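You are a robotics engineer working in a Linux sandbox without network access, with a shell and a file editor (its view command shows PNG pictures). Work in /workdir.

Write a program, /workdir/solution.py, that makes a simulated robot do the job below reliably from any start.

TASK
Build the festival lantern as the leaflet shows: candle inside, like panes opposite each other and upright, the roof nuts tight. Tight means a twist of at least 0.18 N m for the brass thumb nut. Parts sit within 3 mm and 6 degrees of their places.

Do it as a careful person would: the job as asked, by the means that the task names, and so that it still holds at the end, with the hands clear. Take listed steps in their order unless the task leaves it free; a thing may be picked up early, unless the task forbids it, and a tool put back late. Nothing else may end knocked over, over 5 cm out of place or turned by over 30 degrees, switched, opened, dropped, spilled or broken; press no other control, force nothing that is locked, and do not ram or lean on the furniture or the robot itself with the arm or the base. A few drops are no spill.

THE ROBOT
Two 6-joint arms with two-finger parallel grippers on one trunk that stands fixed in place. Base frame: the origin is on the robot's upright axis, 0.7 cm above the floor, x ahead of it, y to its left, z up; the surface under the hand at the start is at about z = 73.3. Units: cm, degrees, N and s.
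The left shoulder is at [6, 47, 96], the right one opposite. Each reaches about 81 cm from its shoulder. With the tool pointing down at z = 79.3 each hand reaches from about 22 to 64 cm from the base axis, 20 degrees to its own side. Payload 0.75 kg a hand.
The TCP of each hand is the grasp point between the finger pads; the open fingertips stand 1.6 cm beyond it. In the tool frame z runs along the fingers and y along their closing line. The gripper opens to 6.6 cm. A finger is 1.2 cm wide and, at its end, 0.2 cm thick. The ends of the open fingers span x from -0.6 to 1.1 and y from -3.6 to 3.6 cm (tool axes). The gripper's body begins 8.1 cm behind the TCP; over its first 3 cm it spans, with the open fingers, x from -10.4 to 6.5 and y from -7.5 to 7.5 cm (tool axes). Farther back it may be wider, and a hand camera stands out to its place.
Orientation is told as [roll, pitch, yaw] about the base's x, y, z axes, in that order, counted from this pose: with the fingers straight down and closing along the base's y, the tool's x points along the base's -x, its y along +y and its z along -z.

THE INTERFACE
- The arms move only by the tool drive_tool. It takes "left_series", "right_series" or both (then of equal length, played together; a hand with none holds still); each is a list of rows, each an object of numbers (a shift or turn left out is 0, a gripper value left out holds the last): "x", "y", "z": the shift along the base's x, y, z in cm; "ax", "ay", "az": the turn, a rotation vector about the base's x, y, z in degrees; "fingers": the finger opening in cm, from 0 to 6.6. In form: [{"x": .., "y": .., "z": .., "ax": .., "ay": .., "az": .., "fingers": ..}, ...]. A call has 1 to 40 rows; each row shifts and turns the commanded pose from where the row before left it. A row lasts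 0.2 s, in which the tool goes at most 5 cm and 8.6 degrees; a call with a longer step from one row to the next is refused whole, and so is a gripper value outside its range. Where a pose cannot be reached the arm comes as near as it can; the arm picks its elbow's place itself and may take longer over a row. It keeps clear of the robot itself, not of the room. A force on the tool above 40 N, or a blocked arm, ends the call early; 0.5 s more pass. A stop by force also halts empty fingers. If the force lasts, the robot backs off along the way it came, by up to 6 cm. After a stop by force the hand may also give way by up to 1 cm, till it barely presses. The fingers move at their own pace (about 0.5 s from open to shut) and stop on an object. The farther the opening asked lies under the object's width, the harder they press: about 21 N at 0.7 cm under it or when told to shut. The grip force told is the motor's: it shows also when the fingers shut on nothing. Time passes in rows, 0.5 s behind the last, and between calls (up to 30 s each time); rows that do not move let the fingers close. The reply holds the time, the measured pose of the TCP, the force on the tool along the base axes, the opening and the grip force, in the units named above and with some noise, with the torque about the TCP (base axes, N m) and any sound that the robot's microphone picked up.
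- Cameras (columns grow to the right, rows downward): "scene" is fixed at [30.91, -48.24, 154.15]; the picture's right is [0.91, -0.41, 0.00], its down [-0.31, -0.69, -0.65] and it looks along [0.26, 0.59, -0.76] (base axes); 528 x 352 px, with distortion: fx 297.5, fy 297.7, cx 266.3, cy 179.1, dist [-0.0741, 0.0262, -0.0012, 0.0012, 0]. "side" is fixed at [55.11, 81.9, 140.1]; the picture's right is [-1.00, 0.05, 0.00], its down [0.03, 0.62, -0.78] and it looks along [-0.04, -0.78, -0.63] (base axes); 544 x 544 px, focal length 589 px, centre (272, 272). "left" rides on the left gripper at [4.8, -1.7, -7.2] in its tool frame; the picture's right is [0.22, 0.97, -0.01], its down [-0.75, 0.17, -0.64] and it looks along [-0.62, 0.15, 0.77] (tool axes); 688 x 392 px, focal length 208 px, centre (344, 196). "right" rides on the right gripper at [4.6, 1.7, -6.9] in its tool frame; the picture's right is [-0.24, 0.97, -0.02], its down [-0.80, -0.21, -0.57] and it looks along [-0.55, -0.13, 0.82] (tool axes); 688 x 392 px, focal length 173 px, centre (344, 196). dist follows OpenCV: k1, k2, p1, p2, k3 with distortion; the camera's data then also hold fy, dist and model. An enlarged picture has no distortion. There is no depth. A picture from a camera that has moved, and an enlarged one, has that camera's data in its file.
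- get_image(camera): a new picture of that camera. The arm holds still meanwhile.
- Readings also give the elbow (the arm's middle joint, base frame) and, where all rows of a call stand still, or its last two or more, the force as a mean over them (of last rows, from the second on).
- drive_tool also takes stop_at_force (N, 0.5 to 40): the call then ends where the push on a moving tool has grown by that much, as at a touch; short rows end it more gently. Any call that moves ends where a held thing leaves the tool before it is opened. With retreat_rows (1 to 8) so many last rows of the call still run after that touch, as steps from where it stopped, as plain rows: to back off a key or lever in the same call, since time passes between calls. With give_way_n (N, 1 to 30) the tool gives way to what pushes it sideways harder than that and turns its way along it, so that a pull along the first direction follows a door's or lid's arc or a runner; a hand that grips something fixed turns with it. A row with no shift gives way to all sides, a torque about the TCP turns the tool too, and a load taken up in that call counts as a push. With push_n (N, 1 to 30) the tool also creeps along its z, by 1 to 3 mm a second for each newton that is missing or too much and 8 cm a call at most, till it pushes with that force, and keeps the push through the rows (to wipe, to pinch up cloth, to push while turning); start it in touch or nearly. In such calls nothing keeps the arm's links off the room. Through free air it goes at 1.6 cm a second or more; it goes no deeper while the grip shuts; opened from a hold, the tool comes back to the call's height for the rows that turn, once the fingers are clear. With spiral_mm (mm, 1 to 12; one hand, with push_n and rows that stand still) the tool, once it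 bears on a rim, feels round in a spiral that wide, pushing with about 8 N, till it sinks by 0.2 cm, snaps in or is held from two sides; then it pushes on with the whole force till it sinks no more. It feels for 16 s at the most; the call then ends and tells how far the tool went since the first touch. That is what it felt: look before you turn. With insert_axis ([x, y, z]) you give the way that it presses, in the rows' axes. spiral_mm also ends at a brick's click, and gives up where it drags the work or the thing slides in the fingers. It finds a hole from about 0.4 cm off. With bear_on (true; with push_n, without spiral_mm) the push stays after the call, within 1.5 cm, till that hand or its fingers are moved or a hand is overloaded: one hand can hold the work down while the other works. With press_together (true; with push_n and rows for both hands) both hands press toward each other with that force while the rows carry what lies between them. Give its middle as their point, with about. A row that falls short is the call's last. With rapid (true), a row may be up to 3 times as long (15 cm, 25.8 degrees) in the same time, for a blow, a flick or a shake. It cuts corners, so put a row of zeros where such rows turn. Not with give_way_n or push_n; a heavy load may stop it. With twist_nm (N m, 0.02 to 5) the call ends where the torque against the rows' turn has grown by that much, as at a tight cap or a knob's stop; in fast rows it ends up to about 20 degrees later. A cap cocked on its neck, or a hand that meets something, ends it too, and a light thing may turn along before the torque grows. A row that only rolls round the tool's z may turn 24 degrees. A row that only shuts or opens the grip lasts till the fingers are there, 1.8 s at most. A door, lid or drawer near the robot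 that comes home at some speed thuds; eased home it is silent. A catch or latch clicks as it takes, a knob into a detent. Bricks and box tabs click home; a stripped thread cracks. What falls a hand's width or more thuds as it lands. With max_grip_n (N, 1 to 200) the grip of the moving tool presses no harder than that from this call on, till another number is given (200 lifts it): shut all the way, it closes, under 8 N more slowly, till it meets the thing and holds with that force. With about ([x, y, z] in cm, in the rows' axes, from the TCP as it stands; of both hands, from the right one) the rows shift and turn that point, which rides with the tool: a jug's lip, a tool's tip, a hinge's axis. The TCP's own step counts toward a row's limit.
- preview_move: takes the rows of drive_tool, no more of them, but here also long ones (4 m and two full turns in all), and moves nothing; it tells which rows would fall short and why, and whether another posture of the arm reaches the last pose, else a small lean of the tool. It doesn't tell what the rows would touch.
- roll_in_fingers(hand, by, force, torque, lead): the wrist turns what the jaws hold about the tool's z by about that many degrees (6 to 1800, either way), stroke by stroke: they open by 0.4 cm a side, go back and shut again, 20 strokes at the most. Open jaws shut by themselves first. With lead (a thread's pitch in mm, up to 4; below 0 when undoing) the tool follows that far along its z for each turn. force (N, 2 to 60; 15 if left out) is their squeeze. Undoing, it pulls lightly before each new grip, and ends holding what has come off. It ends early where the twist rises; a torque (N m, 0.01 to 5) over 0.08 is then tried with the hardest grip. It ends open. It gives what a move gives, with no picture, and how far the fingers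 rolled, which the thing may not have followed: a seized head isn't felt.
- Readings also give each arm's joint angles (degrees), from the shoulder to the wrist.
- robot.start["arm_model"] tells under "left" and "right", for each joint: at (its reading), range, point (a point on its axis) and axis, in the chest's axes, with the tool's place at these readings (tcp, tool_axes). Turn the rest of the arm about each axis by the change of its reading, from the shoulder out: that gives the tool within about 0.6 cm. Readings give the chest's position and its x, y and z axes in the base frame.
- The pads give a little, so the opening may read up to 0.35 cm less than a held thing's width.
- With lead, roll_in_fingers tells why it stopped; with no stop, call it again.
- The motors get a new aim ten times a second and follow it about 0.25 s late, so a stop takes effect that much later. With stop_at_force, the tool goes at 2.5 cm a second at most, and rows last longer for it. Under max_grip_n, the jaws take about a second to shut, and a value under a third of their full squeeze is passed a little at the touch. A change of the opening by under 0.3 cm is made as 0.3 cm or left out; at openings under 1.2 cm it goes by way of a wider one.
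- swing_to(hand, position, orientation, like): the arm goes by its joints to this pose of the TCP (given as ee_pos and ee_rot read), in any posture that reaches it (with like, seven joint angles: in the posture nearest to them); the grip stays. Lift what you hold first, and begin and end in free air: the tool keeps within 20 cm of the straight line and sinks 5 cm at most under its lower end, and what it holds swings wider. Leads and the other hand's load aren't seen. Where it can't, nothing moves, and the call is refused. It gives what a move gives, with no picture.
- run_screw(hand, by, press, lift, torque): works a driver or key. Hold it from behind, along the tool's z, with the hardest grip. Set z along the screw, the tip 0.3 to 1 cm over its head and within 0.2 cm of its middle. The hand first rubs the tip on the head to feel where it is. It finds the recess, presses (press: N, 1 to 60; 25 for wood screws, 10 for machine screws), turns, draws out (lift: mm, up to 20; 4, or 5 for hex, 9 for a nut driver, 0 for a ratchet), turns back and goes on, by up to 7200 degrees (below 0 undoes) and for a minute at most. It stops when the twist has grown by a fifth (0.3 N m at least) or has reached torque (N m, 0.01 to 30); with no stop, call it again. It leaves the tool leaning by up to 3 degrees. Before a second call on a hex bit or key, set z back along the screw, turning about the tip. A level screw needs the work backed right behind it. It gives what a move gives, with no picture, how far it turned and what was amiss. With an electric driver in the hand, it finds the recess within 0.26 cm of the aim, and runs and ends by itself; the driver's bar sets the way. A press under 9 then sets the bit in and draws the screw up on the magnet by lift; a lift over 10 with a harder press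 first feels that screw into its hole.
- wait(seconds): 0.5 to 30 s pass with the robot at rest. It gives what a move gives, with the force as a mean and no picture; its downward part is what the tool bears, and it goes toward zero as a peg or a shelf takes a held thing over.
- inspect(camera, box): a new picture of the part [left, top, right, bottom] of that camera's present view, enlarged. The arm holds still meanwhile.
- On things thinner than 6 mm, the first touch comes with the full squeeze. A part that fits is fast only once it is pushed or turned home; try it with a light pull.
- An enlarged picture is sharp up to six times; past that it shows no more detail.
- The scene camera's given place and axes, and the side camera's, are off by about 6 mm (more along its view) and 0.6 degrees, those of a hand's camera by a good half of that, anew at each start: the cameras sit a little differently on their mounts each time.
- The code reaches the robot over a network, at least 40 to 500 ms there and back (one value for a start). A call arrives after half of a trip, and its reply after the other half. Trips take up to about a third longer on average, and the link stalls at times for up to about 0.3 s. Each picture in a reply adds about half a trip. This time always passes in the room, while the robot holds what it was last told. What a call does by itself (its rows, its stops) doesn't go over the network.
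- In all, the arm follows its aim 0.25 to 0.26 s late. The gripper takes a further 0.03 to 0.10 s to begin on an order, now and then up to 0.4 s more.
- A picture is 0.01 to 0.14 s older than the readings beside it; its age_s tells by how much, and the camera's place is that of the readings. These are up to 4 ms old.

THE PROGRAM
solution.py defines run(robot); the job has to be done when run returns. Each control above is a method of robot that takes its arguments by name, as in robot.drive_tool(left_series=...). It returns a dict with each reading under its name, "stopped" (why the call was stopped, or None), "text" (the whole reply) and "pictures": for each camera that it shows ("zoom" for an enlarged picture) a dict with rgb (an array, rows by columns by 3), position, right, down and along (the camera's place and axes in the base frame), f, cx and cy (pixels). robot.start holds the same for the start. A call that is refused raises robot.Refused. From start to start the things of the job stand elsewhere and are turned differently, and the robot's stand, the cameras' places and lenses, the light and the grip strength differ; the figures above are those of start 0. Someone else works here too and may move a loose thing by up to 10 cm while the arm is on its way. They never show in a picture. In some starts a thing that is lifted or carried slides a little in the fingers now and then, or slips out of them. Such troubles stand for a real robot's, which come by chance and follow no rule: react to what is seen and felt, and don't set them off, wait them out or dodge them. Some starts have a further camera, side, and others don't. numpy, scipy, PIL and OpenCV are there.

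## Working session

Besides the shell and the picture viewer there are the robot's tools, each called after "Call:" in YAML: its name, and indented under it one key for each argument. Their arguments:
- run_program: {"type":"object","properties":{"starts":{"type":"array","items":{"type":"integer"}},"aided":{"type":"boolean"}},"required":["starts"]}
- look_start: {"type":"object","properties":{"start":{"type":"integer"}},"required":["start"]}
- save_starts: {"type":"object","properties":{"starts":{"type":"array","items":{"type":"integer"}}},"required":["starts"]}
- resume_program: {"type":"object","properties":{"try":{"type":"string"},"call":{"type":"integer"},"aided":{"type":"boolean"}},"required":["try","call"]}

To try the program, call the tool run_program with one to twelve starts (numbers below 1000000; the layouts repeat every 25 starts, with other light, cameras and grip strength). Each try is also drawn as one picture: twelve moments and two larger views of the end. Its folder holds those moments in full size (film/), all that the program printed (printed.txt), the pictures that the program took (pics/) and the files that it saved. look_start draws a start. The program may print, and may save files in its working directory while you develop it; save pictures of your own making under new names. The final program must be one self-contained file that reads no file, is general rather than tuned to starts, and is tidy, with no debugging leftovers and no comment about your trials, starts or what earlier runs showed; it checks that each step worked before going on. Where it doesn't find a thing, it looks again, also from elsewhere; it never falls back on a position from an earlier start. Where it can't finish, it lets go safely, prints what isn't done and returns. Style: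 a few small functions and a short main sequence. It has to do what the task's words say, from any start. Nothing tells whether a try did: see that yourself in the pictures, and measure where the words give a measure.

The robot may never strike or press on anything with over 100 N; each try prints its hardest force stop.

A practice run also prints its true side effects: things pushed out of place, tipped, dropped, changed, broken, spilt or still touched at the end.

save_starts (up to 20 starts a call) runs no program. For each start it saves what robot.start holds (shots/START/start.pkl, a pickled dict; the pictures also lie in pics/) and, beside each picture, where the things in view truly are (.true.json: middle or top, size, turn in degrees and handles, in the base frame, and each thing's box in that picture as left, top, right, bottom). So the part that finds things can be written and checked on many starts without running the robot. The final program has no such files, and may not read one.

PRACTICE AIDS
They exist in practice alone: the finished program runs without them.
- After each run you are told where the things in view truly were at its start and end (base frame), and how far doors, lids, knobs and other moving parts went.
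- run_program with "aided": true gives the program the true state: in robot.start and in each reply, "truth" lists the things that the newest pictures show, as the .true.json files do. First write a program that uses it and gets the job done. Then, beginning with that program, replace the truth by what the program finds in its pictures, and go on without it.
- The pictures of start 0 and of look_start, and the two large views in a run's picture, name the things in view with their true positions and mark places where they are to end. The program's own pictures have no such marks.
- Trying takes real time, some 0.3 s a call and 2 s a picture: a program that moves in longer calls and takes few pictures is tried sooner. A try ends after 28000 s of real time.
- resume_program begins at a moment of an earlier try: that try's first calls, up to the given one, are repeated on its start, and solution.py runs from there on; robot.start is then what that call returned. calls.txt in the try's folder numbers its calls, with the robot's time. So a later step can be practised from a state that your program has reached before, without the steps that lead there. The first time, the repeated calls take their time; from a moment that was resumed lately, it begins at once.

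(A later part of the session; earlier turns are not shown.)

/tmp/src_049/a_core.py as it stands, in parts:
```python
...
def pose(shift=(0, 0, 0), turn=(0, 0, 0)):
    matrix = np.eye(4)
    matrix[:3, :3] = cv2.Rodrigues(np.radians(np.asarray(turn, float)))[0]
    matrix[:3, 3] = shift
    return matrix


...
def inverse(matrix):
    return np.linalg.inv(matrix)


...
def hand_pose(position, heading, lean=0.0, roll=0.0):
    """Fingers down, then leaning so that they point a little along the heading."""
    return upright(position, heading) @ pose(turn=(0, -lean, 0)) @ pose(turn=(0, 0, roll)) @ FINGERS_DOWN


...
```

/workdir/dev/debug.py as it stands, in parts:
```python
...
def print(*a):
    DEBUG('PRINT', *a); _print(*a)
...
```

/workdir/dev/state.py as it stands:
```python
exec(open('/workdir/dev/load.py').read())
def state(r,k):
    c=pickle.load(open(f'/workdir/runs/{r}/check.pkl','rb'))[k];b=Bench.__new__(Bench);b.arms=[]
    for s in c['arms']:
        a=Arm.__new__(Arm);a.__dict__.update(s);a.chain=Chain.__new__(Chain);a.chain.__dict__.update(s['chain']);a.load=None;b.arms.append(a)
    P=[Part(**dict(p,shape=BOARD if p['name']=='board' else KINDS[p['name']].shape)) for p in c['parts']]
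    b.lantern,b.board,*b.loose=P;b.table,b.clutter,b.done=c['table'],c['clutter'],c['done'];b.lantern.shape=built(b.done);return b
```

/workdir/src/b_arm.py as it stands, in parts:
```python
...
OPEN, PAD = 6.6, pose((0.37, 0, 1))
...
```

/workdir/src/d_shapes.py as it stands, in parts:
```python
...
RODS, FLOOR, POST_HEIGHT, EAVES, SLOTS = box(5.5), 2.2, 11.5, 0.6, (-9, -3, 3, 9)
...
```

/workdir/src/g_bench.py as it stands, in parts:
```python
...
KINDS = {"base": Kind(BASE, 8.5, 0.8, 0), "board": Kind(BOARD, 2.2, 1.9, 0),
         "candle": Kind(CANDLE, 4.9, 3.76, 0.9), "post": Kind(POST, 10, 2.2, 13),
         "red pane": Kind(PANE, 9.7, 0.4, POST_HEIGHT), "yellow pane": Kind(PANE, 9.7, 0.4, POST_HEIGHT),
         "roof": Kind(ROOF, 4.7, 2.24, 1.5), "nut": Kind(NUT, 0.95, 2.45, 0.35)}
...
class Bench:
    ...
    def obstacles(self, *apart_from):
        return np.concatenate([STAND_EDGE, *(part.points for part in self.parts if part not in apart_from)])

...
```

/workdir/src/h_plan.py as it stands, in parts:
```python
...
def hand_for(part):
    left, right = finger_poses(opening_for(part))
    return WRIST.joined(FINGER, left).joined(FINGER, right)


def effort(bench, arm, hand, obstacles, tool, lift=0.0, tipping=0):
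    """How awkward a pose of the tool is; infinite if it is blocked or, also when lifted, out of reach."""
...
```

```bash
cd /workdir && for s in 7 9 11 12; do echo "-- $s"; awk '/^== step 1/{f=1} f' runs/051_start$s/debug.txt | grep -v "^    \.\|down\|measure base" | sed -E 's/ +/ /g' | cut -c1-150; done
```

```text
-- 7
== step 1 stock t 632.80 real 667
== step 2 candle t 632.80 real 667
plan candle right [38.9 -8.51] cost 48.26 lean 40.00 [ 27.62 60.54 60.49 44. 86.2 -124.84] [18.66 38.82 94.54 0.17 89.54 3.14]
 measure candle 0.69 [-0.09 -0.11 0.18 -0.1 0.24 0. ] [38.97 -8.7 76.24]
 measure candle 0.60 [-0.02 -0.01 -0. 0. -0.01 -0. ] [38.97 -8.7 76.25]
 at grasp [-0.02 -0.05 0.01 0.06 0.16 -0.03] 2.60
 grip candle 3.65 3.77
 grip candle 3.65 3.77
plan candle right [ 35. -37.] cost 1.58 lean 0.00 [ 20.1 14.2 127.08 -2.04 41.67 5.5 ] [66.37 62.6 31.56 -2.06 88.84 33.64]
 measure candle 0.70 [-0.07 0.08 -0.02 0.01 0. 0. ] [ 34.92 -36.94 74.23]
 measure candle 0.70 [-0.02 -0.04 0. -0. -0. 0. ] [ 34.91 -36.99 74.23]
 at grasp [ 0.07 -0.01 0.03 0.01 -0.24 0.08] 1.50
 grip candle 3.65 3.77
 grip candle 3.65 3.77
 measure candle 0.42 [-0.02 -0.03 0.22 -0.11 -0.72 0. ] [29. 6.21 78.75]
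 seen [ 0.02 -0.07 2.28 1.44 -0.8 -0. ]
 seated candle 0.41 [-0.06 0.05 -0.01 -0.02 -0.04 -0.03]
== step 3 post t 780.30 real 797
 seated post 0.14 [-0.1 -0.07 -0.09 0.03 -0.04 0.76]
PRINT post no hand can take the post there
real 816
-- 9
== step 1 stock t 643.90 real 712
== step 2 post t 643.90 real 712
 seated post 0.22 [ 0.06 0.03 -0.35 0.03 0.12 0.94]
plan post left [18.63 50.39] cost 91.97 lean 80.00 [ -6.99 14.49 141.94 8.88 31.92 11.22] [-32.13 55.71 68.65 -69.74 94.96 125.68]
 measure post 0.75 [-0.21 0.1 0.11 0.44 0.52 -0.07] [18.69 50.25 75.16]
 measure post 0.76 [ 0.03 -0.01 0. -0.01 -0. 0.04] [18.7 50.26 75.19]
 at grasp [ 0.02 -0.03 -0.04 0.03 -0.01 -0.16] 2.00
 grip post 2.23 2.32
 grip post 2.23 2.32
 measure post 0.66 [-0.19 0.06 0.02 -0.34 0.95 -0.67] [37.03 5.54 91.21]
 seen [-0.14 -0.02 14.67 -0.87 0.47 -0.94]
 seated post 0.70 [-0.01 0.02 -0.01 0.11 -0.05 0.44]
== step 3 post t 777.50 real 837
 seated post 0.15 [-0.01 -0.05 -0.18 -0.02 -0.03 0.07]
PRINT post no hand can take the post there
real 856
-- 11
== step 1 stock t 690.40 real 754
== step 2 candle t 690.40 real 754
plan candle right [ 40.17 -30.44] cost 128.09 lean 75.00 [ 16.21 19.21 138.64 64.16 17.53 114.09] [ 51. 63.64 67.87 -65.14 94.62 134.79]
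 measure candle 0.74 [-0.12 0.1 0.02 0.48 0.23 0. ] [ 40.15 -30.44 75.3 ]
 measure candle 0.72 [ 0.04 -0.01 0.01 0.01 -0. 0. ] [ 40.15 -30.46 75.26]
 at grasp [-0.11 0.04 -0.11 0.28 0.26 0.25] 2.10
 grip candle 3.87 3.98
 grip candle 3.87 3.98
 ! t767.6 r n13 [ 48.65 -23.88 81.45] lag[ 0.62 0.13 -0.06 -0.43 -0.44 -0.07] gap 3.87 28N F[-3.2, -4.8, 1.9] T-0.10 ['the right forearm leant on some
 ! t769.7 r n6 [ 48.76 -23.81 80.6 ] lag[ 0.67 0.67 -0.49 -0.17 -0.17 0.26] gap 3.87 28N F[-2.0, -3.3, 1.2] T-0.08 ['the right forearm leant on someth
 ! t771.7 r n5 [ 48.94 -23.63 80.4 ] lag[ 0.66 0.7 -0.12 0. 0.08 0.07] gap 3.87 28N F[-1.0, -2.2, 1.6] T-0.11 ['the right forearm leant on something, 
 ! t773.6 r n5 [ 48.9 -23.71 80.28] lag[ 0.72 1.09 -0.14 -0. 0.24 -0.31] gap 3.87 28N F[-1.1, -3.7, 3.2] T0.11 ['the right forearm leant on something,
 ! t775.6 r n5 [ 48.97 -23.79 80.03] lag[ 0.86 0.97 -0.16 -0.16 -0.03 -0.35] gap 3.87 28N F[-2.2, -4.1, 2.6] T-0.01 ['the right forearm leant on somet
 ! t777.5 r n5 [ 49.11 -23.76 79.72] lag[ 0.95 1. 0.05 -0.07 -0.07 -0.27] gap 3.87 29N F[0.2, -1.4, 2.1] T-0.07 ['the right forearm leant on something
 ! t779.4 r n5 [ 48.76 -23.91 79.01] lag[ 0.75 0.74 -0.01 -0.07 -0.1 -0.06] gap 3.87 28N F[-2.0, -5.3, 5.0] T0.05 ['the right forearm leant on somethi
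 ! t781.4 r n1 [ 48.74 -23.9 79.02] lag[ 0.72 0.71 0.01 -0.02 -0.19 -0.06] gap 5.78 0N F[-0.9, -1.0, -0.6] T0.05 ['the right forearm leant on somethin
plan candle right [ 49. -24.] cost 23.32 lean 0.00 [28.21 39.41 83.07 -0.2 57.16 -2.56] [ 64.55 37.02 82.42 -0.18 60.26 -18.7 ]
 ! t787.3 r n12 [ 48.13 -23.37 97.43] lag[-0.54 -0.79 -0.54 -0.58 0.01 -0.26] gap 5.78 0N F[-0.1, 1.3, -2.6] T0.07 ['the right forearm leant on someth
 measure candle 0.71 [ 0.71 -0.11 -0.13 -0. 0.02 -0. ] [ 49.26 -24.67 72.94]
 measure candle 0.72 [ 0.02 -0.03 0. -0. 0. 0. ] [ 49.24 -24.7 72.94]
 at grasp [-0.02 0.09 -0.05 0.23 -0.05 -0.08] 2.30
 grip candle 3.87 3.98
 grip candle 3.87 3.98
 measure candle 0.38 [ 0.02 0. 0.17 -0.13 -0.76 0. ] [27.19 -3.12 77.57]
 seen [ 0.33 -0.23 2.14 -0.53 -0.47 0.37]
 seated candle 0.53 [ 0.04 0.08 -0.03 0.02 0.11 0.06]
== step 3 post t 868.60 real 910
 seated post 0.15 [-0.07 -0.06 -0.22 -0. -0.22 -0.13]
plan post left [39.16 18.37] cost 129.57 lean 80.00 [-55.45 23.13 128.93 34.25 20.81 -78.68] [ 11.75 47.05 99.76 -48.23 103.22 -28.09]
 measure post 0.72 [-0.02 0.03 -0.69 0.07 -0.15 -0.06] [39.84 18.27 75.52]
 measure post 0.70 [-0.06 0.04 -0.02 -0.05 0.01 -0.66] [39.87 18.3 75.47]
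 at grasp [-0.01 0.05 -0.08 0.09 0.01 0.03] 1.90
 grip post 2.23 2.33
 grip post 2.22 2.33
plan post left [37. 38.] cost 40.48 lean 30.00 [ -0.72 17.44 116.51 -28.2 65.78 132.79] [-59.58 44.89 61.94 -22.78 52.24 46.55]
 measure post 0.80 [ 0.01 0.15 0.04 -0. -0.06 -0.71] [37.08 38.12 73.11]
 measure post 0.86 [ 0.05 0.01 -0. 0.05 -0.09 0.65] [37.13 38.11 73.11]
 at grasp [-0.04 0.02 -0. 0.11 0.1 0.05] 1.70
 grip post 2.25 2.33
 grip post 2.25 2.33
 measure post 0.65 [-0.01 0.06 0.15 -0.03 0.46 1.09] [31.78 -9.36 89.96]
 seen [-0.03 0.14 14.53 0.33 0.43 1.4 ]
 measure post 0.67 [-0.03 0.13 -0.01 0.77 -0.01 0.49] [31.79 -9.52 90.23]
 seen [-0.01 0. 14.8 0.65 -0.11 0.54]
 slack 0.93 2.33 1.90
 seated post 0.72 [ 0.01 0.02 0. 0.15 0. -0.83]
real 1151
-- 12
== step 1 stock t 662.90 real 714
== step 2 candle t 662.90 real 714
plan candle right [ 63.73 -40.13] cost 63.97 lean 55.00 [ 13.35 39. 101.1 -68.7 19.13 66.85] [ 13.42 38.59 109.52 -0.31 87.2 -2.04]
 measure candle 0.60 [-0.03 0.01 0.08 -0.14 -0.1 0. ] [ 63.65 -40.13 75.58]
 measure candle 0.65 [-0.06 0. -0. 0. -0.01 0. ] [ 63.65 -40.1 75.63]
 at grasp [-0. -0.02 -0.01 0.08 -0.05 -0.08] 3.30
 grip candle 3.48 3.61
 grip candle 3.48 3.61
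plan candle right [ 27. -42.] cost 11.77 lean 0.00 [ 12.19 2.94 147.66 1.01 29.71 -4.02] [64.9 53.18 51.47 1.12 75.71 37.42]
 measure candle 0.35 [-0.02 0.06 -0.1 0.01 -0.01 0. ] [ 26.97 -41.95 73.74]
PRINT candle the candle is not where it was
== step 3 post t 757.30 real 789
 seated post 0.13 [-0.02 -0.04 0.08 -0.05 -0.08 0.31]
plan post left [39.46 29.76] cost 63.55 lean 50.00 [ 8.76 27.51 135.16 -74.02 43.36 152.44] [ 11.61 26.29 115.55 -12.17 88.63 -11.92]
 measure post 0.74 [ 0.06 -0.24 0.46 -0.24 -0.03 -0.05] [39.28 30.19 74.79]
 measure post 0.86 [-0.07 0.09 -0.01 -0.03 0.03 -0.07] [39.35 30.19 74.88]
 at grasp [-0.01 0.05 0.05 0.08 0.03 -0.1 ] 2.00
 grip post 2.02 2.11
 grip post 2.02 2.11
 ! t801.6 l n12 [37.09 39.92 88.06] lag[ -0.01 -7.88 -3.91 6.04 7.03 -10.38] gap 0.00 20N F[-0.1, -0.1, -2.1] T0.11 STOPPED stopped in row 8 (left han
PRINT post the left arm was stopped: stopped in row 8 (left hand): the held thing left the tool; the commanded pose is now the measured one
real 832
```

```bash
cd /workdir && export OMP_NUM_THREADS=1; cat > /tmp/th.py <<'E'
exec(open('/workdir/dev/state.py').read())
for s in (2,7,9,11,12):
    b=state(f'051_start{s}',1)
    print(s,dict(b.missing))
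    for p in [p for p in b.loose if p.fallen]:
        hand=hand_for(p);ob=b.obstacles();print(s,p.name,p.pose[:3,3],p.pose[:3,2])
        turns=[pose(turn=(0,0,y)) for y in range(0,360,p.shape.period or 15)]
        ends=[pose(), pose((0, 0, POST_HEIGHT*p.scale), (180, 0, 0))][:1+(p.name=='post')]
        for a in b.arms:
            G={l:hand_pose((0,0,KINDS[p.name].grasp*p.scale),0,l)@inverse(PAD) for l in range(-130,131,10) if abs(l)>40}
            print('  pick',a.side,[(l,int(c)) for l,g in G.items() if (c:=min(effort(b,a,hand,ob,p.pose@e@t@g,2) for e in ends for t in turns))<999])
E
python3 /tmp/th.py
```

```text
2 {}
2 post [31.43 24.04 74.04] [ 0.64 -0.77  0.  ]
  pick left []
  pick right []
2 post [24.17 27.33 73.87] [ 0.99 -0.13  0.01]
  pick left [(-110, 29), (-100, 1), (100, 5), (110, 63), (120, 141)]
  pick right []
7 {}
7 candle [38.9  -8.51 76.12] [ 0.73 -0.68  0.01]
  pick left [(120, 7), (130, 44)]
  pick right [(-110, 5), (-100, 3), (-90, 2), (-80, 3), (-70, 4), (-60, 5), (-50, 6), (50, 17), (60, 4), (70, 3), (80, 3), (90, 2), (100, 4), (110, 5), (120, 8), (130, 48)]
7 post [26.47 23.29 75.38] [ 0.98 -0.18 -0.01]
  pick left []
  pick right []
9 {'candle': 1}
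9 post [39.08 10.74 75.36] [0.13 0.99 0.  ]
  pick left [(-100, 27), (110, 46), (120, 48)]
  pick right []
9 post [18.63 50.39 75.36] [ 0.92 -0.39  0.01]
  pick left [(-130, 16), (-90, 57), (-80, 216), (-70, 284), (80, 1), (90, 0)]
  pick right []
11 {'post': 1}
11 candle [ 40.17 -30.44  75.13] [-0.93 -0.38 -0.  ]
  pick left []
  pick right [(-130, 0), (-120, 0), (-110, 0), (-100, 0), (-90, 0), (-80, 0), (-70, 32), (80, 8), (90, 6), (100, 6), (110, 28), (120, 32), (130, 33)]
11 post [27.92 20.53 74.33] [ 0.98 -0.19  0.1 ]
  pick left [(-110, 18), (-100, 1), (-90, 2), (-80, 9), (100, 4), (110, 5), (120, 19)]
  pick right []
12 {}
12 candle [ 63.73 -40.13  75.54] [-1.   -0.07  0.01]
  pick left []
  pick right [(-100, 0), (-90, 0), (-80, 0), (-70, 0), (-60, 0), (60, 9), (70, 7), (80, 64), (90, 165), (100, 234)]
12 post [36.47 40.87 74.93] [ 0.26 -0.97  0.01]
  pick left [(-70, 13), (-60, 10), (-50, 11), (50, 8), (60, 7), (70, 6), (80, 32)]
  pick right []
12 post [36.71 16.45 74.85] [ 0.85 -0.52  0.  ]
  pick left []
  pick right []
```

```bash
cd /workdir && grep -l "leant" runs/0[345]*/debug.txt; grep -h -m1 -o "the right forearm leant.*" runs/051_start11/debug.txt; cat runs/04[89]*/debug.txt | grep "^    !" | sed -E "s/.*\['//; s/[0-9]+/N/g" | cut -c1-100 | sort | uniq -c; grep -B3 -A3 "t801.6" runs/051_start12/debug.txt | cut -c1-130; awk '/^plan candle right \[ 63/{f=1} f' runs/051_start12/debug.txt | grep -A22 "grip candle" | tail -24 | cut -c1-130
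```

```text
runs/036_start0/debug.txt
runs/036_start3/debug.txt
runs/051_start11/debug.txt
the right forearm leant on something, up to 8 N']
      2 heard: thud', 'stopped in row N (left hand): the held thing left the tool; the commanded pose is now
      1 heard: thud']
      2 stopped in row N (left hand): the held thing left the tool; the commanded pose is now the measured o
      5 stopped in row N (right hand): the held thing left the tool; the commanded pose is now the measured 
    . t798.4 l n6 [37.02 39.9  78.54] lag[ 0.15 -0.3   0.41  0.34  0.47  0.14] gap 2.02 26N F[3.4, 0.3, -2.8] T0.05  
    . t799.3 l n1 [37.02 39.9  78.54] lag[ 0.09 -0.48  0.43  0.13  0.28  0.06] gap 2.02 26N F[2.8, -0.4, -4.2] T0.04  
  grip post 2.02 2.11
    ! t801.6 l n12 [37.09 39.92 88.06] lag[ -0.01  -7.88  -3.91   6.04   7.03 -10.38] gap 0.00 20N F[-0.1, -0.1, -2.1] T0.11 STOPP
PRINT post the left arm was stopped: stopped in row 8 (left hand): the held thing left the tool; the commanded pose is now the mea
    . t803.4 r n1 [ 29.97 -43.89 102.3 ] lag[-0.32 -0.43  0.44  0.17  0.04 -0.5 ] gap 6.58 0N F[-0.3, -0.8, -0.7] T0.00  
    . t804.3 l n1 [37.04 39.88 88.09] lag[ 0.04  0.04  0.02 -0.13 -0.16  0.07] gap 0.00 21N F[0.4, 0.6, -1.0] T0.11  
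    . t713.2 r n1 [ 58.62 -40.25  78.74] lag[ 0.03 -1.04  0.37  0.26  0.17 -0.25] gap 3.48 26N F[4.0, 1.2, -4.0] T0.08  
  grip candle 3.48 3.61
    . t716.4 r n12 [ 58.58 -40.25  92.83] lag[-0.02 -0.86 -0.44  0.14  0.11 -0.25] gap 3.48 26N F[0.8, 0.9, -3.7] T0.03  
    . t721.7 r n23 [ 28.07 -41.86  97.16] lag[ 0.03 -0.08  0.5   0.5   0.16 -0.12] gap 3.48 26N F[2.8, -0.3, -1.5] T0.02  
    . t724.7 r n12 [ 28.18 -41.66  81.83] lag[-0.    0.73  0.02 -0.07 -0.15  0.01] gap 3.48 26N F[-1.5, 0.0, 1.6] T-0.03  
    . t726.6 r n6 [ 28.06 -41.7   80.63] lag[ 0.02  0.74  0.45 -0.14 -0.16  0.01] gap 3.48 26N F[1.0, -0.4, 1.5] T0.00  
   down 1.80 [0.1  0.05 1.82] 1.50
    . t728.1 r n4 [ 28.03 -41.66  80.35] lag[-0.02  0.8   0.39 -0.19 -0.16  0.05] gap 3.48 26N F[0.2, -0.2, 0.9] T0.01  
   down 1.50 [0.07 0.09 1.54] 0.90
    . t729.6 r n4 [ 27.98 -41.69  80.02] lag[-0.08  0.74  0.15 -0.19 -0.13  0.03] gap 3.48 26N F[0.0, -0.5, 1.1] T0.00  
   down 1.20 [0.01 0.06 1.22] 1.10
    . t731.1 r n4 [ 27.93 -41.7   79.79] lag[-0.06  0.64 -0.09 -0.18 -0.51  0.03] gap 3.48 26N F[-2.3, 0.5, 1.7] T-0.02  
   down 0.90 [-0.07  0.04  0.99] 1.70
    . t732.6 r n4 [ 27.96 -41.71  79.34] lag[-0.04  0.69  0.04 -0.17 -0.17  0.05] gap 3.48 26N F[-1.0, -0.2, 1.0] T-0.04  
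   down 0.53 [-0.02  0.03  0.54] 1.00
    . t734.1 r n4 [ 28.01 -41.68  79.02] lag[-0.04  0.5   0.04 -0.18 -0.44  0.07] gap 3.48 27N F[-0.7, -0.5, 1.1] T-0.01  
   down 0.21 [0.02 0.06 0.22] 1.10
    . t735.6 r n4 [ 28.01 -41.69  79.  ] lag[-0.06  0.95  0.53 -0.17 -0.78  0.07] gap 3.48 26N F[2.6, 1.2, 12.5] T-0.02  
   down -0.09 [0.02 0.05 0.2 ] 12.50
    . t737.1 r n1 [ 28.   -41.69  79.  ] lag[-0.06  0.89  0.56 -0.17 -0.86  0.06] gap 5.38 0N F[-1.5, -0.1, -0.2] T-0.03  
    . t739.2 r n7 [ 28.1  -41.68  82.88] lag[ 0.02 -1.09  0.66  0.02  0.05 -0.15] gap 5.38 0N F[3.4, -0.3, -3.3] T0.03  
plan candle right [ 27. -42.] cost 11.77 lean 0.00 [ 12.19   2.94 147.66   1.01  29.71  -4.02] [64.9  53.18 51.47  1.12 75.71 37.4
    . t742.4 r n11 [ 28.05 -41.71  95.45] lag[-0.05 -0.38 -0.6   0.07  0.4  -0.16] gap 5.38 0N F[0.3, -0.1, -2.6] T-0.03  
    . t746.1 r n15 [ 23.66 -48.    93.1 ] lag[ 0.03  0.08  0.17 -0.08 -0.39  0.3 ] gap 6.58 0N F[3.7, -0.3, 1.1] T-0.01  
```

```bash
cd /workdir && wc -l src/*.py && cat src/a_core.py src/b_arm.py
```

```text
  140 src/a_core.py
  212 src/b_arm.py
   70 src/c_calib.py
  105 src/d_shapes.py
  112 src/e_fit.py
   83 src/f_find.py
  147 src/g_bench.py
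  150 src/h_plan.py
  400 src/i_work.py
 1419 total
"""Builds the festival lantern with two soft arms and their hand cameras.

Poses are 4 x 4 matrices in the base frame; lengths are in cm and angles in degrees.
"""
import contextlib
import copy
import itertools
from collections import Counter
from dataclasses import dataclass, field, replace
from functools import cached_property

import cv2
import numpy as np
from scipy import fft, ndimage, sparse
from scipy.spatial import ConvexHull, KDTree
from scipy.spatial.transform import Rotation


class Failure(Exception):
    """A step that could not be done."""


class OutOfReach(Failure):
    """A move that no hand can make."""


# ---------------------------------------------------------------- poses and fitting

def pose(shift=(0, 0, 0), turn=(0, 0, 0)):
    matrix = np.eye(4)
    matrix[:3, :3] = cv2.Rodrigues(np.radians(np.asarray(turn, float)))[0]
    matrix[:3, 3] = shift
    return matrix


def frame(axes, origin):
    return pose(origin, Rotation.from_matrix(np.transpose(axes)).as_rotvec(degrees=True))


def upright(position, yaw=0.0):
    return pose(position, (0, 0, yaw))


def raised(matrix, height):
    return pose((0, 0, height)) @ matrix


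def inverse(matrix):
    return np.linalg.inv(matrix)


def carry(matrix, points):
    return np.asarray(points, float) @ matrix[:3, :3].T + matrix[:3, 3]


def nudged(matrix, step):
    """The pose shifted by step[:3] and turned about its own origin by step[3:]."""
    return pose(matrix[:3, 3] + step[:3], step[3:6]) @ pose(-matrix[:3, 3]) @ matrix


def step_between(start, end):
    turn = Rotation.from_matrix(end[:3, :3] @ start[:3, :3].T).as_rotvec(degrees=True)
    return np.r_[end[:3, 3] - start[:3, 3], turn]


def yaw_of(matrix):
    return np.degrees(np.arctan2(matrix[1, 0], matrix[0, 0]))


def tilt_of(matrix):
    return np.degrees(np.arccos(np.clip(matrix[2, 2], -1, 1)))


def wrapped(angle, period=360):
    return (angle + period / 2) % period - period / 2


def length(vectors):
    return np.linalg.norm(vectors, axis=-1)


def unit(vectors):
    return vectors / (length(vectors)[..., None] + 1e-12)


FINGERS_DOWN = pose(turn=(0, 180, 0))


def hand_pose(position, heading, lean=0.0, roll=0.0):
    """Fingers down, then leaning so that they point a little along the heading."""
    return upright(position, heading) @ pose(turn=(0, -lean, 0)) @ pose(turn=(0, 0, roll)) @ FINGERS_DOWN


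def slopes(function, x, step=1e-3):
    """The value of a function and its Jacobian."""
    value = function(x)
    return value, np.stack([(function(x + d) - value) / step for d in np.eye(len(x)) * step], -1)


def fit_step(x, misfit, jacobian, weights, spread):
    """One weighted Gauss-Newton step on unknowns that lie within about `spread` of zero."""
    normal = jacobian.T @ (jacobian * weights[:, None]) + np.diag(spread ** -2.0)
    return x - np.linalg.solve(normal, jacobian.T @ (misfit * weights) + x * spread ** -2.0)


# ---------------------------------------------------------------- the arms

class Chain:
    """The kinematics of one arm: waist, shoulder, elbow, forearm roll, wrist and hand roll."""

    def __init__(self, start, side):
        model = start["arm_model"][side]
        shoulder, elbow, wrist = np.array(model["point"])[[1, 3, 5]]
        self.shoulder = shoulder + start["chest position"]
        self.upper, self.fore, self.hand = length(np.diff([shoulder, elbow, wrist, model["tcp"]], axis=0))
        self.crook = np.degrees(np.arctan2(length((elbow - shoulder)[:2]), (elbow - shoulder)[2])) - model["at"][1]
        self.limits = np.delete(model["range"], 2, axis=0)

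    def forward(self, angles):
        waist, shoulder, elbow, forearm, wrist, roll = angles
        return (upright(self.shoulder, waist) @ pose(turn=(0, shoulder + self.crook, 0))
                @ pose((0, 0, self.upper), (0, elbow - self.crook, 0)) @ upright((0, 0, self.fore), forearm)
                @ pose(turn=(0, wrist, 0)) @ upright((0, 0, self.hand), roll))

    def solve(self, tool):
        """The joint angles, elbow up, for a pose of the tool; out of reach, those of the stretched arm."""
        x, y, z = wrist = carry(tool, (0, 0, -self.hand)) - self.shoulder
        bend = np.arccos(min(1, (wrist @ wrist - self.upper ** 2 - self.fore ** 2) / (2 * self.upper * self.fore)))
        rise = np.arctan2(np.hypot(x, y), z) - np.arctan2(np.sin(bend), self.upper / self.fore + np.cos(bend))
        waist, rise, bend = np.degrees([np.arctan2(y, x), rise, bend])
        hand = pose(turn=(0, -rise - bend, 0)) @ pose(turn=(0, 0, -waist)) @ tool
        forearm = wrapped(np.degrees(np.arctan2(hand[1, 2], hand[0, 2])), 180)
        hand = pose(turn=(0, 0, -forearm)) @ hand
        pitch, roll = np.degrees(np.arctan2([hand[0, 2], hand[1, 0]], [hand[2, 2], hand[1, 1]]))
        return np.array([waist, rise - self.crook, bend + self.crook, forearm, pitch, roll])

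    def allows(self, angles):
        """Whether a posture keeps off the joints' ends, the stretched elbow and the straight wrist."""
        return (angles[2] > 30 and abs(angles[3]) < 75 and angles[4] > 10
                and np.all((angles > self.limits[:, 0] + 3) & (angles < self.limits[:, 1] - 3)))


def camera_pose(picture):
    return frame([picture["right"], picture["down"], picture["along"]], picture["position"])


class View:
    """A picture from a hand's camera."""

    def __init__(self, arm, picture):
        self.arm, self.gap, self.rgb = arm, arm.gap, np.ascontiguousarray(picture["rgb"])
        self.focal, self.centre = picture["f"], np.array([picture["cx"], picture["cy"]])
        self.angles = arm.chain.solve(camera_pose(picture) @ inverse(arm.told_seat))
        self.camera = arm.camera(self.angles)
        self.size = np.array(self.rgb.shape[1::-1])

    @property
    def tool(self):
        return self.camera @ inverse(self.arm.seat)

    def project(self, points):
        local = carry(inverse(self.camera), points)
        return local[..., :2] / np.maximum(local[..., 2:], 0.5) * self.focal + self.centre - 0.5

    def lay(self, pixels, z):
        """Where the pixels' rays meet the level z."""
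        rays = np.c_[(pixels + 0.5 - self.centre) / self.focal, np.ones(len(pixels))] @ self.camera[:3, :3].T
        return self.camera[:2, 3] + rays[:, :2] * (z - self.camera[2, 3]) / np.minimum(rays[:, 2:], -1e-3)

    def shows(self, pixels, margin=2):
        return np.all((pixels > margin) & (pixels < self.size - 1 - margin), axis=-1)

    @cached_property
    def edges(self):
        """The picture's edge points, to be looked up by place and direction, and how marked each is."""
        smooth = cv2.GaussianBlur(np.sqrt(self.rgb + np.float32(8)), (0, 0), 0.7 + self.focal / 1500)
        dx, dy = cv2.Scharr(smooth, -1, 1, 0) / 32, cv2.Scharr(smooth, -1, 0, 1) / 32
        dx, dy = (2 * d - d.mean(2, keepdims=True) for d in (dx, dy))
        tensor = ((dx + 1j * dy) ** 2).sum(2)
        strength = np.sqrt(np.abs(tensor))
        floor = max(0.03, 3 * np.median(strength))
        row, column = np.nonzero(strength > floor)
        angle = np.angle(tensor[row, column]) / 2
        pixels, normals = np.c_[column, row], np.c_[np.cos(angle), np.sin(angle)]
        before, peak, after = (ndimage.map_coordinates(strength, (pixels + k * normals).T[::-1], order=1)
                               for k in (-1, 0, 1))
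        keep = (peak > before) & (peak > after)
        shift = (after - before)[keep] / (4 * peak - 2 * before - 2 * after)[keep]
        points = pixels[keep] + shift[:, None] * normals[keep]
        return KDTree(self.keyed(points, normals[keep])), np.minimum(1, np.sqrt(peak[keep] / (4 * floor)))

    def keyed(self, pixels, normals):
        x, y = normals[..., :1], normals[..., 1:]
        return np.concatenate([pixels, (x * x - y * y) * self.focal / 80, 2 * x * y * self.focal / 80], -1)


class Arm:
    """One arm: goes to true poses in spite of the sag and the friction of its joints.

    `hold` is the pose of its load in the tool's frame; without a load, that of the middle of the pads.
    """

    def __init__(self, robot, side):
        self.robot, self.side, self.sign = robot, side, 1 if side == "left" else -1
        self.chain = Chain(robot.start, side)
        self.lens = robot.start["pictures"][side]
        model = robot.start["arm_model"][side]
        tool = frame(model["tool_axes"], np.add(model["tcp"], robot.start["chest position"]))
        self.told_seat = inverse(tool) @ camera_pose(self.lens)
        self.correct(np.zeros(15))
        self.note(robot.start)
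        self.sag = np.array([0, -0.8, -0.6, 0, 0, 0])
        self.friction = np.array([0.1, 0.72, 0.35, 0.1, 0.1, 0.1])
        self.load, self.hold = None, PAD
        self.renew_order()

    def correct(self, errors):
        """Takes into account the errors of the joints' zeros, of the camera's seat and of the arm's place."""
        self.errors = errors
        self.zeros, self.seat = errors[:6], pose(errors[6:9], errors[9:12]) @ self.told_seat
        middle = hand_pose((48, 25 * self.sign, 95), 0)
        slip = self.chain.forward(self.chain.solve(middle) + self.zeros) - middle
        self.place = pose(errors[12:] - slip[:3, 3])

    def note(self, reply):
        turn = Rotation.from_euler("xyz", reply[f"{self.side}_ee_rot"], degrees=True).as_rotvec(degrees=True)
        self.angles = self.chain.solve(pose(reply[f"{self.side}_ee_pos"], turn) @ FINGERS_DOWN)
        self.gap, self.reply = reply[f"{self.side}_finger_gap"], reply
        self.push, self.twist = reply[f"{self.side}_ft_force"][2], reply[f"{self.side}_wrist_torque"][2]

    @property
    def tool(self):
        return self.place @ self.chain.forward(self.angles + self.zeros)

    def camera(self, angles):
        return self.place @ self.chain.forward(angles + self.zeros) @ self.seat

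    def bearing(self, point):
        return np.degrees(np.arctan2(point[1] - self.chain.shoulder[1], point[0] - self.chain.shoulder[0]))

    def distance(self, point):
        return length(point[:2] - self.chain.shoulder[:2])

    def posture(self, goal):
        """The joints' readings that truly put the tool at the goal."""
        return self.chain.solve(inverse(self.place) @ goal) - self.zeros

    def eased(self, goal, most=45):
        """The goal, tipped toward the shoulder about the load's foot till it is within reach; else None."""
        foot = (goal @ self.hold)[:3, 3]
        hinge = upright(foot, self.bearing(foot))
        tipped = (hinge @ pose(turn=(0, -angle, 0)) @ inverse(hinge) @ goal for angle in range(most + 1))
        return next((tool for tool in tipped if self.chain.allows(self.posture(tool))), None)

    def renew_order(self):
        """Gives the arm an absolute order where it stands, for the rows of later calls to count from."""
        self.order = self.angles + self.sag
        goal = self.chain.forward(self.order) @ FINGERS_DOWN
        turn = Rotation.from_matrix(goal[:3, :3]).as_euler("xyz", degrees=True)
        self.note(self.robot.swing_to(hand=self.side, position=goal[:3, 3].tolist(), orientation=turn.tolist()))

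    def drive(self, orders, fingers=None, **options):
        """Sends joint orders as rows of tool steps."""
        leap = np.abs(orders[0] - self.order).max()
        orders = [*np.linspace(self.order, orders[0], int(leap / 3) + 2)[1:], *orders[1:]]
        for first in range(0, len(orders), 40):
            part = orders[first:first + 40]
            tools = [self.chain.forward(order) for order in [self.order, *part]]
            rows = [dict(zip(("x", "y", "z", "ax", "ay", "az"), step_between(a, b).tolist()))
                    for a, b in zip(tools, tools[1:])]
            if fingers is not None:
                rows[0]["fingers"] = float(min(fingers, OPEN))
            self.note(self.robot.drive_tool(**{f"{self.side}_series": rows}, **options))
            self.order = np.array(part[-1])
            TRACE(self, rows, None)
            if why := self.reply["stopped"] or np.abs(self.order - self.angles)[:5].max() > 10 and "it was held up":
                self.renew_order()
                raise Failure(f"the {self.side} arm was stopped: {why}")

    def set_fingers(self, opening, squeeze=200):
        self.drive([self.order], opening, max_grip_n=squeeze)

    def follow(self, postures, pace=1.3, fingers=None, free=True):
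        """Glides through the postures, leading each joint by its friction; in free air it learns the sag."""
        path = np.array([self.angles, *postures])
        tools = [self.chain.forward(angles) for angles in path]
        steps = np.array([step_between(a, b) for a, b in zip(tools, tools[1:])])
        cost = np.r_[0, np.cumsum(np.maximum(length(steps[:, :3]) / 1.9, length(steps[:, 3:]) / 3.6) + 1e-6)]
        count = int(cost[-1] / pace) + 4
        timing = (1 - np.cos(np.linspace(0, np.pi, count + 1))) / 2 * cost[-1]
        aims = np.transpose([np.interp(timing, cost, joint) for joint in path.T])
        ways = np.tanh(np.diff(aims, axis=0) / np.diff(timing)[:, None] * min(cost[-1], 1) / 0.08)
        self.drive(aims[1:] + self.sag + self.friction * ways, fingers)
        if free:
            self.sag += 0.4 * np.clip(path[-1] - self.angles, -1.5, 1.5)

    def line(self, start, goal):
        """The postures along a straight way."""
        step = step_between(start, goal)
        count = int(max(length(step[:3]), length(step[3:]) / 4)) + 2
        tools = [self.eased(nudged(start, step * share)) for share in np.linspace(0, 1, count)]
        if any(tool is None for tool in tools):
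            raise Failure(f"the {self.side} hand cannot reach {goal[:3, 3].round()}")
        return [self.posture(tool) for tool in tools]

    def move(self, goal, pace=0.35, **how):
        self.follow(self.line(self.tool, goal)[1:], pace, **how)

    def above(self, tool, ceiling):
        lowest = min((tool @ self.hold)[2, 3], carry(tool, WRIST.corners)[:, 2].min() + 1)
        return raised(tool, max(0, ceiling - lowest))

    def travel(self, goal, ceiling):
        """Rises till the load is above the ceiling, swings over the goal and comes down to it; an empty hand opens."""
        if length(step_between(self.tool, goal)) < 3:
            return
        top, over = self.above(self.tool, ceiling), self.above(goal, ceiling)
        descent = self.line(over, goal)
        if top[2, 3] > self.tool[2, 3] + 0.5:
            self.move(top, pace=0.9)
        self.follow(np.linspace(self.angles, descent[0], 30)[1:], fingers=None if self.load else OPEN)
        if over[2, 3] > goal[2, 3]:
            self.follow(descent[1:], pace=0.9)

    def look(self, around=None):
        """A new picture; enlarged to the given points, if any."""
        if around is not None:
            local = carry(inverse(self.camera(self.angles)), around)
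            pixels = local[:, :2] / np.maximum(local[:, 2:], 0.5) * self.lens["f"] + [self.lens["cx"], self.lens["cy"]]
            size = np.array(self.lens["rgb"].shape[1::-1])
            low, high = np.clip([pixels.min(0) - 8, pixels.max(0) + 8], 0, size)
            half = size / 2 * max(0.2, *((high - low) / size))
            if half[0] < 0.45 * size[0]:
                middle = np.clip((low + high) / 2, half, size - half)
                box = [int(round(v)) for v in (*(middle - half), *(middle + half))]
                return View(self, self.robot.inspect(camera=self.side, box=box)["pictures"]["zoom"])
        return View(self, self.robot.get_image(camera=self.side)["pictures"][self.side])

    def stand(self, station, ceiling):
        """Goes above the ceiling to a station that is given for the left hand and mirrored for the right."""
        x, y, z, heading, lean, roll = station
        goal = hand_pose((x, y * self.sign, z), heading * self.sign, lean, roll * self.sign)
        self.travel(self.above(goal, ceiling), ceiling)


OPEN, PAD = 6.6, pose((0.37, 0, 1))
PARK = (30, 44, 102, 0, 20, 0)
STATIONS = [(44, 50, 101, -15, 20, -15), (58, 50, 100, -50, 20, -40), (59, 34, 100, -15, 20, 10),
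            (46, 32, 101, 20, 5, 0), (51, 17, 100, 15, 28, 55), (36, 20, 99, 10, 22, 0), (49, 7, 100, -35, 32, 15),
            (38, 1, 99, -30, 30, 35), (28, 10, 104, -45, 5, 0), (42, 27, 99, -30, 35, 0),
            (50, 26, 100, -70, 10, -45), (36, 24, 100, -100, 5, 0), (24, 22, 100, -45, 5, 0),
            (28, 36, 100, -60, -5, 0), PARK]
```

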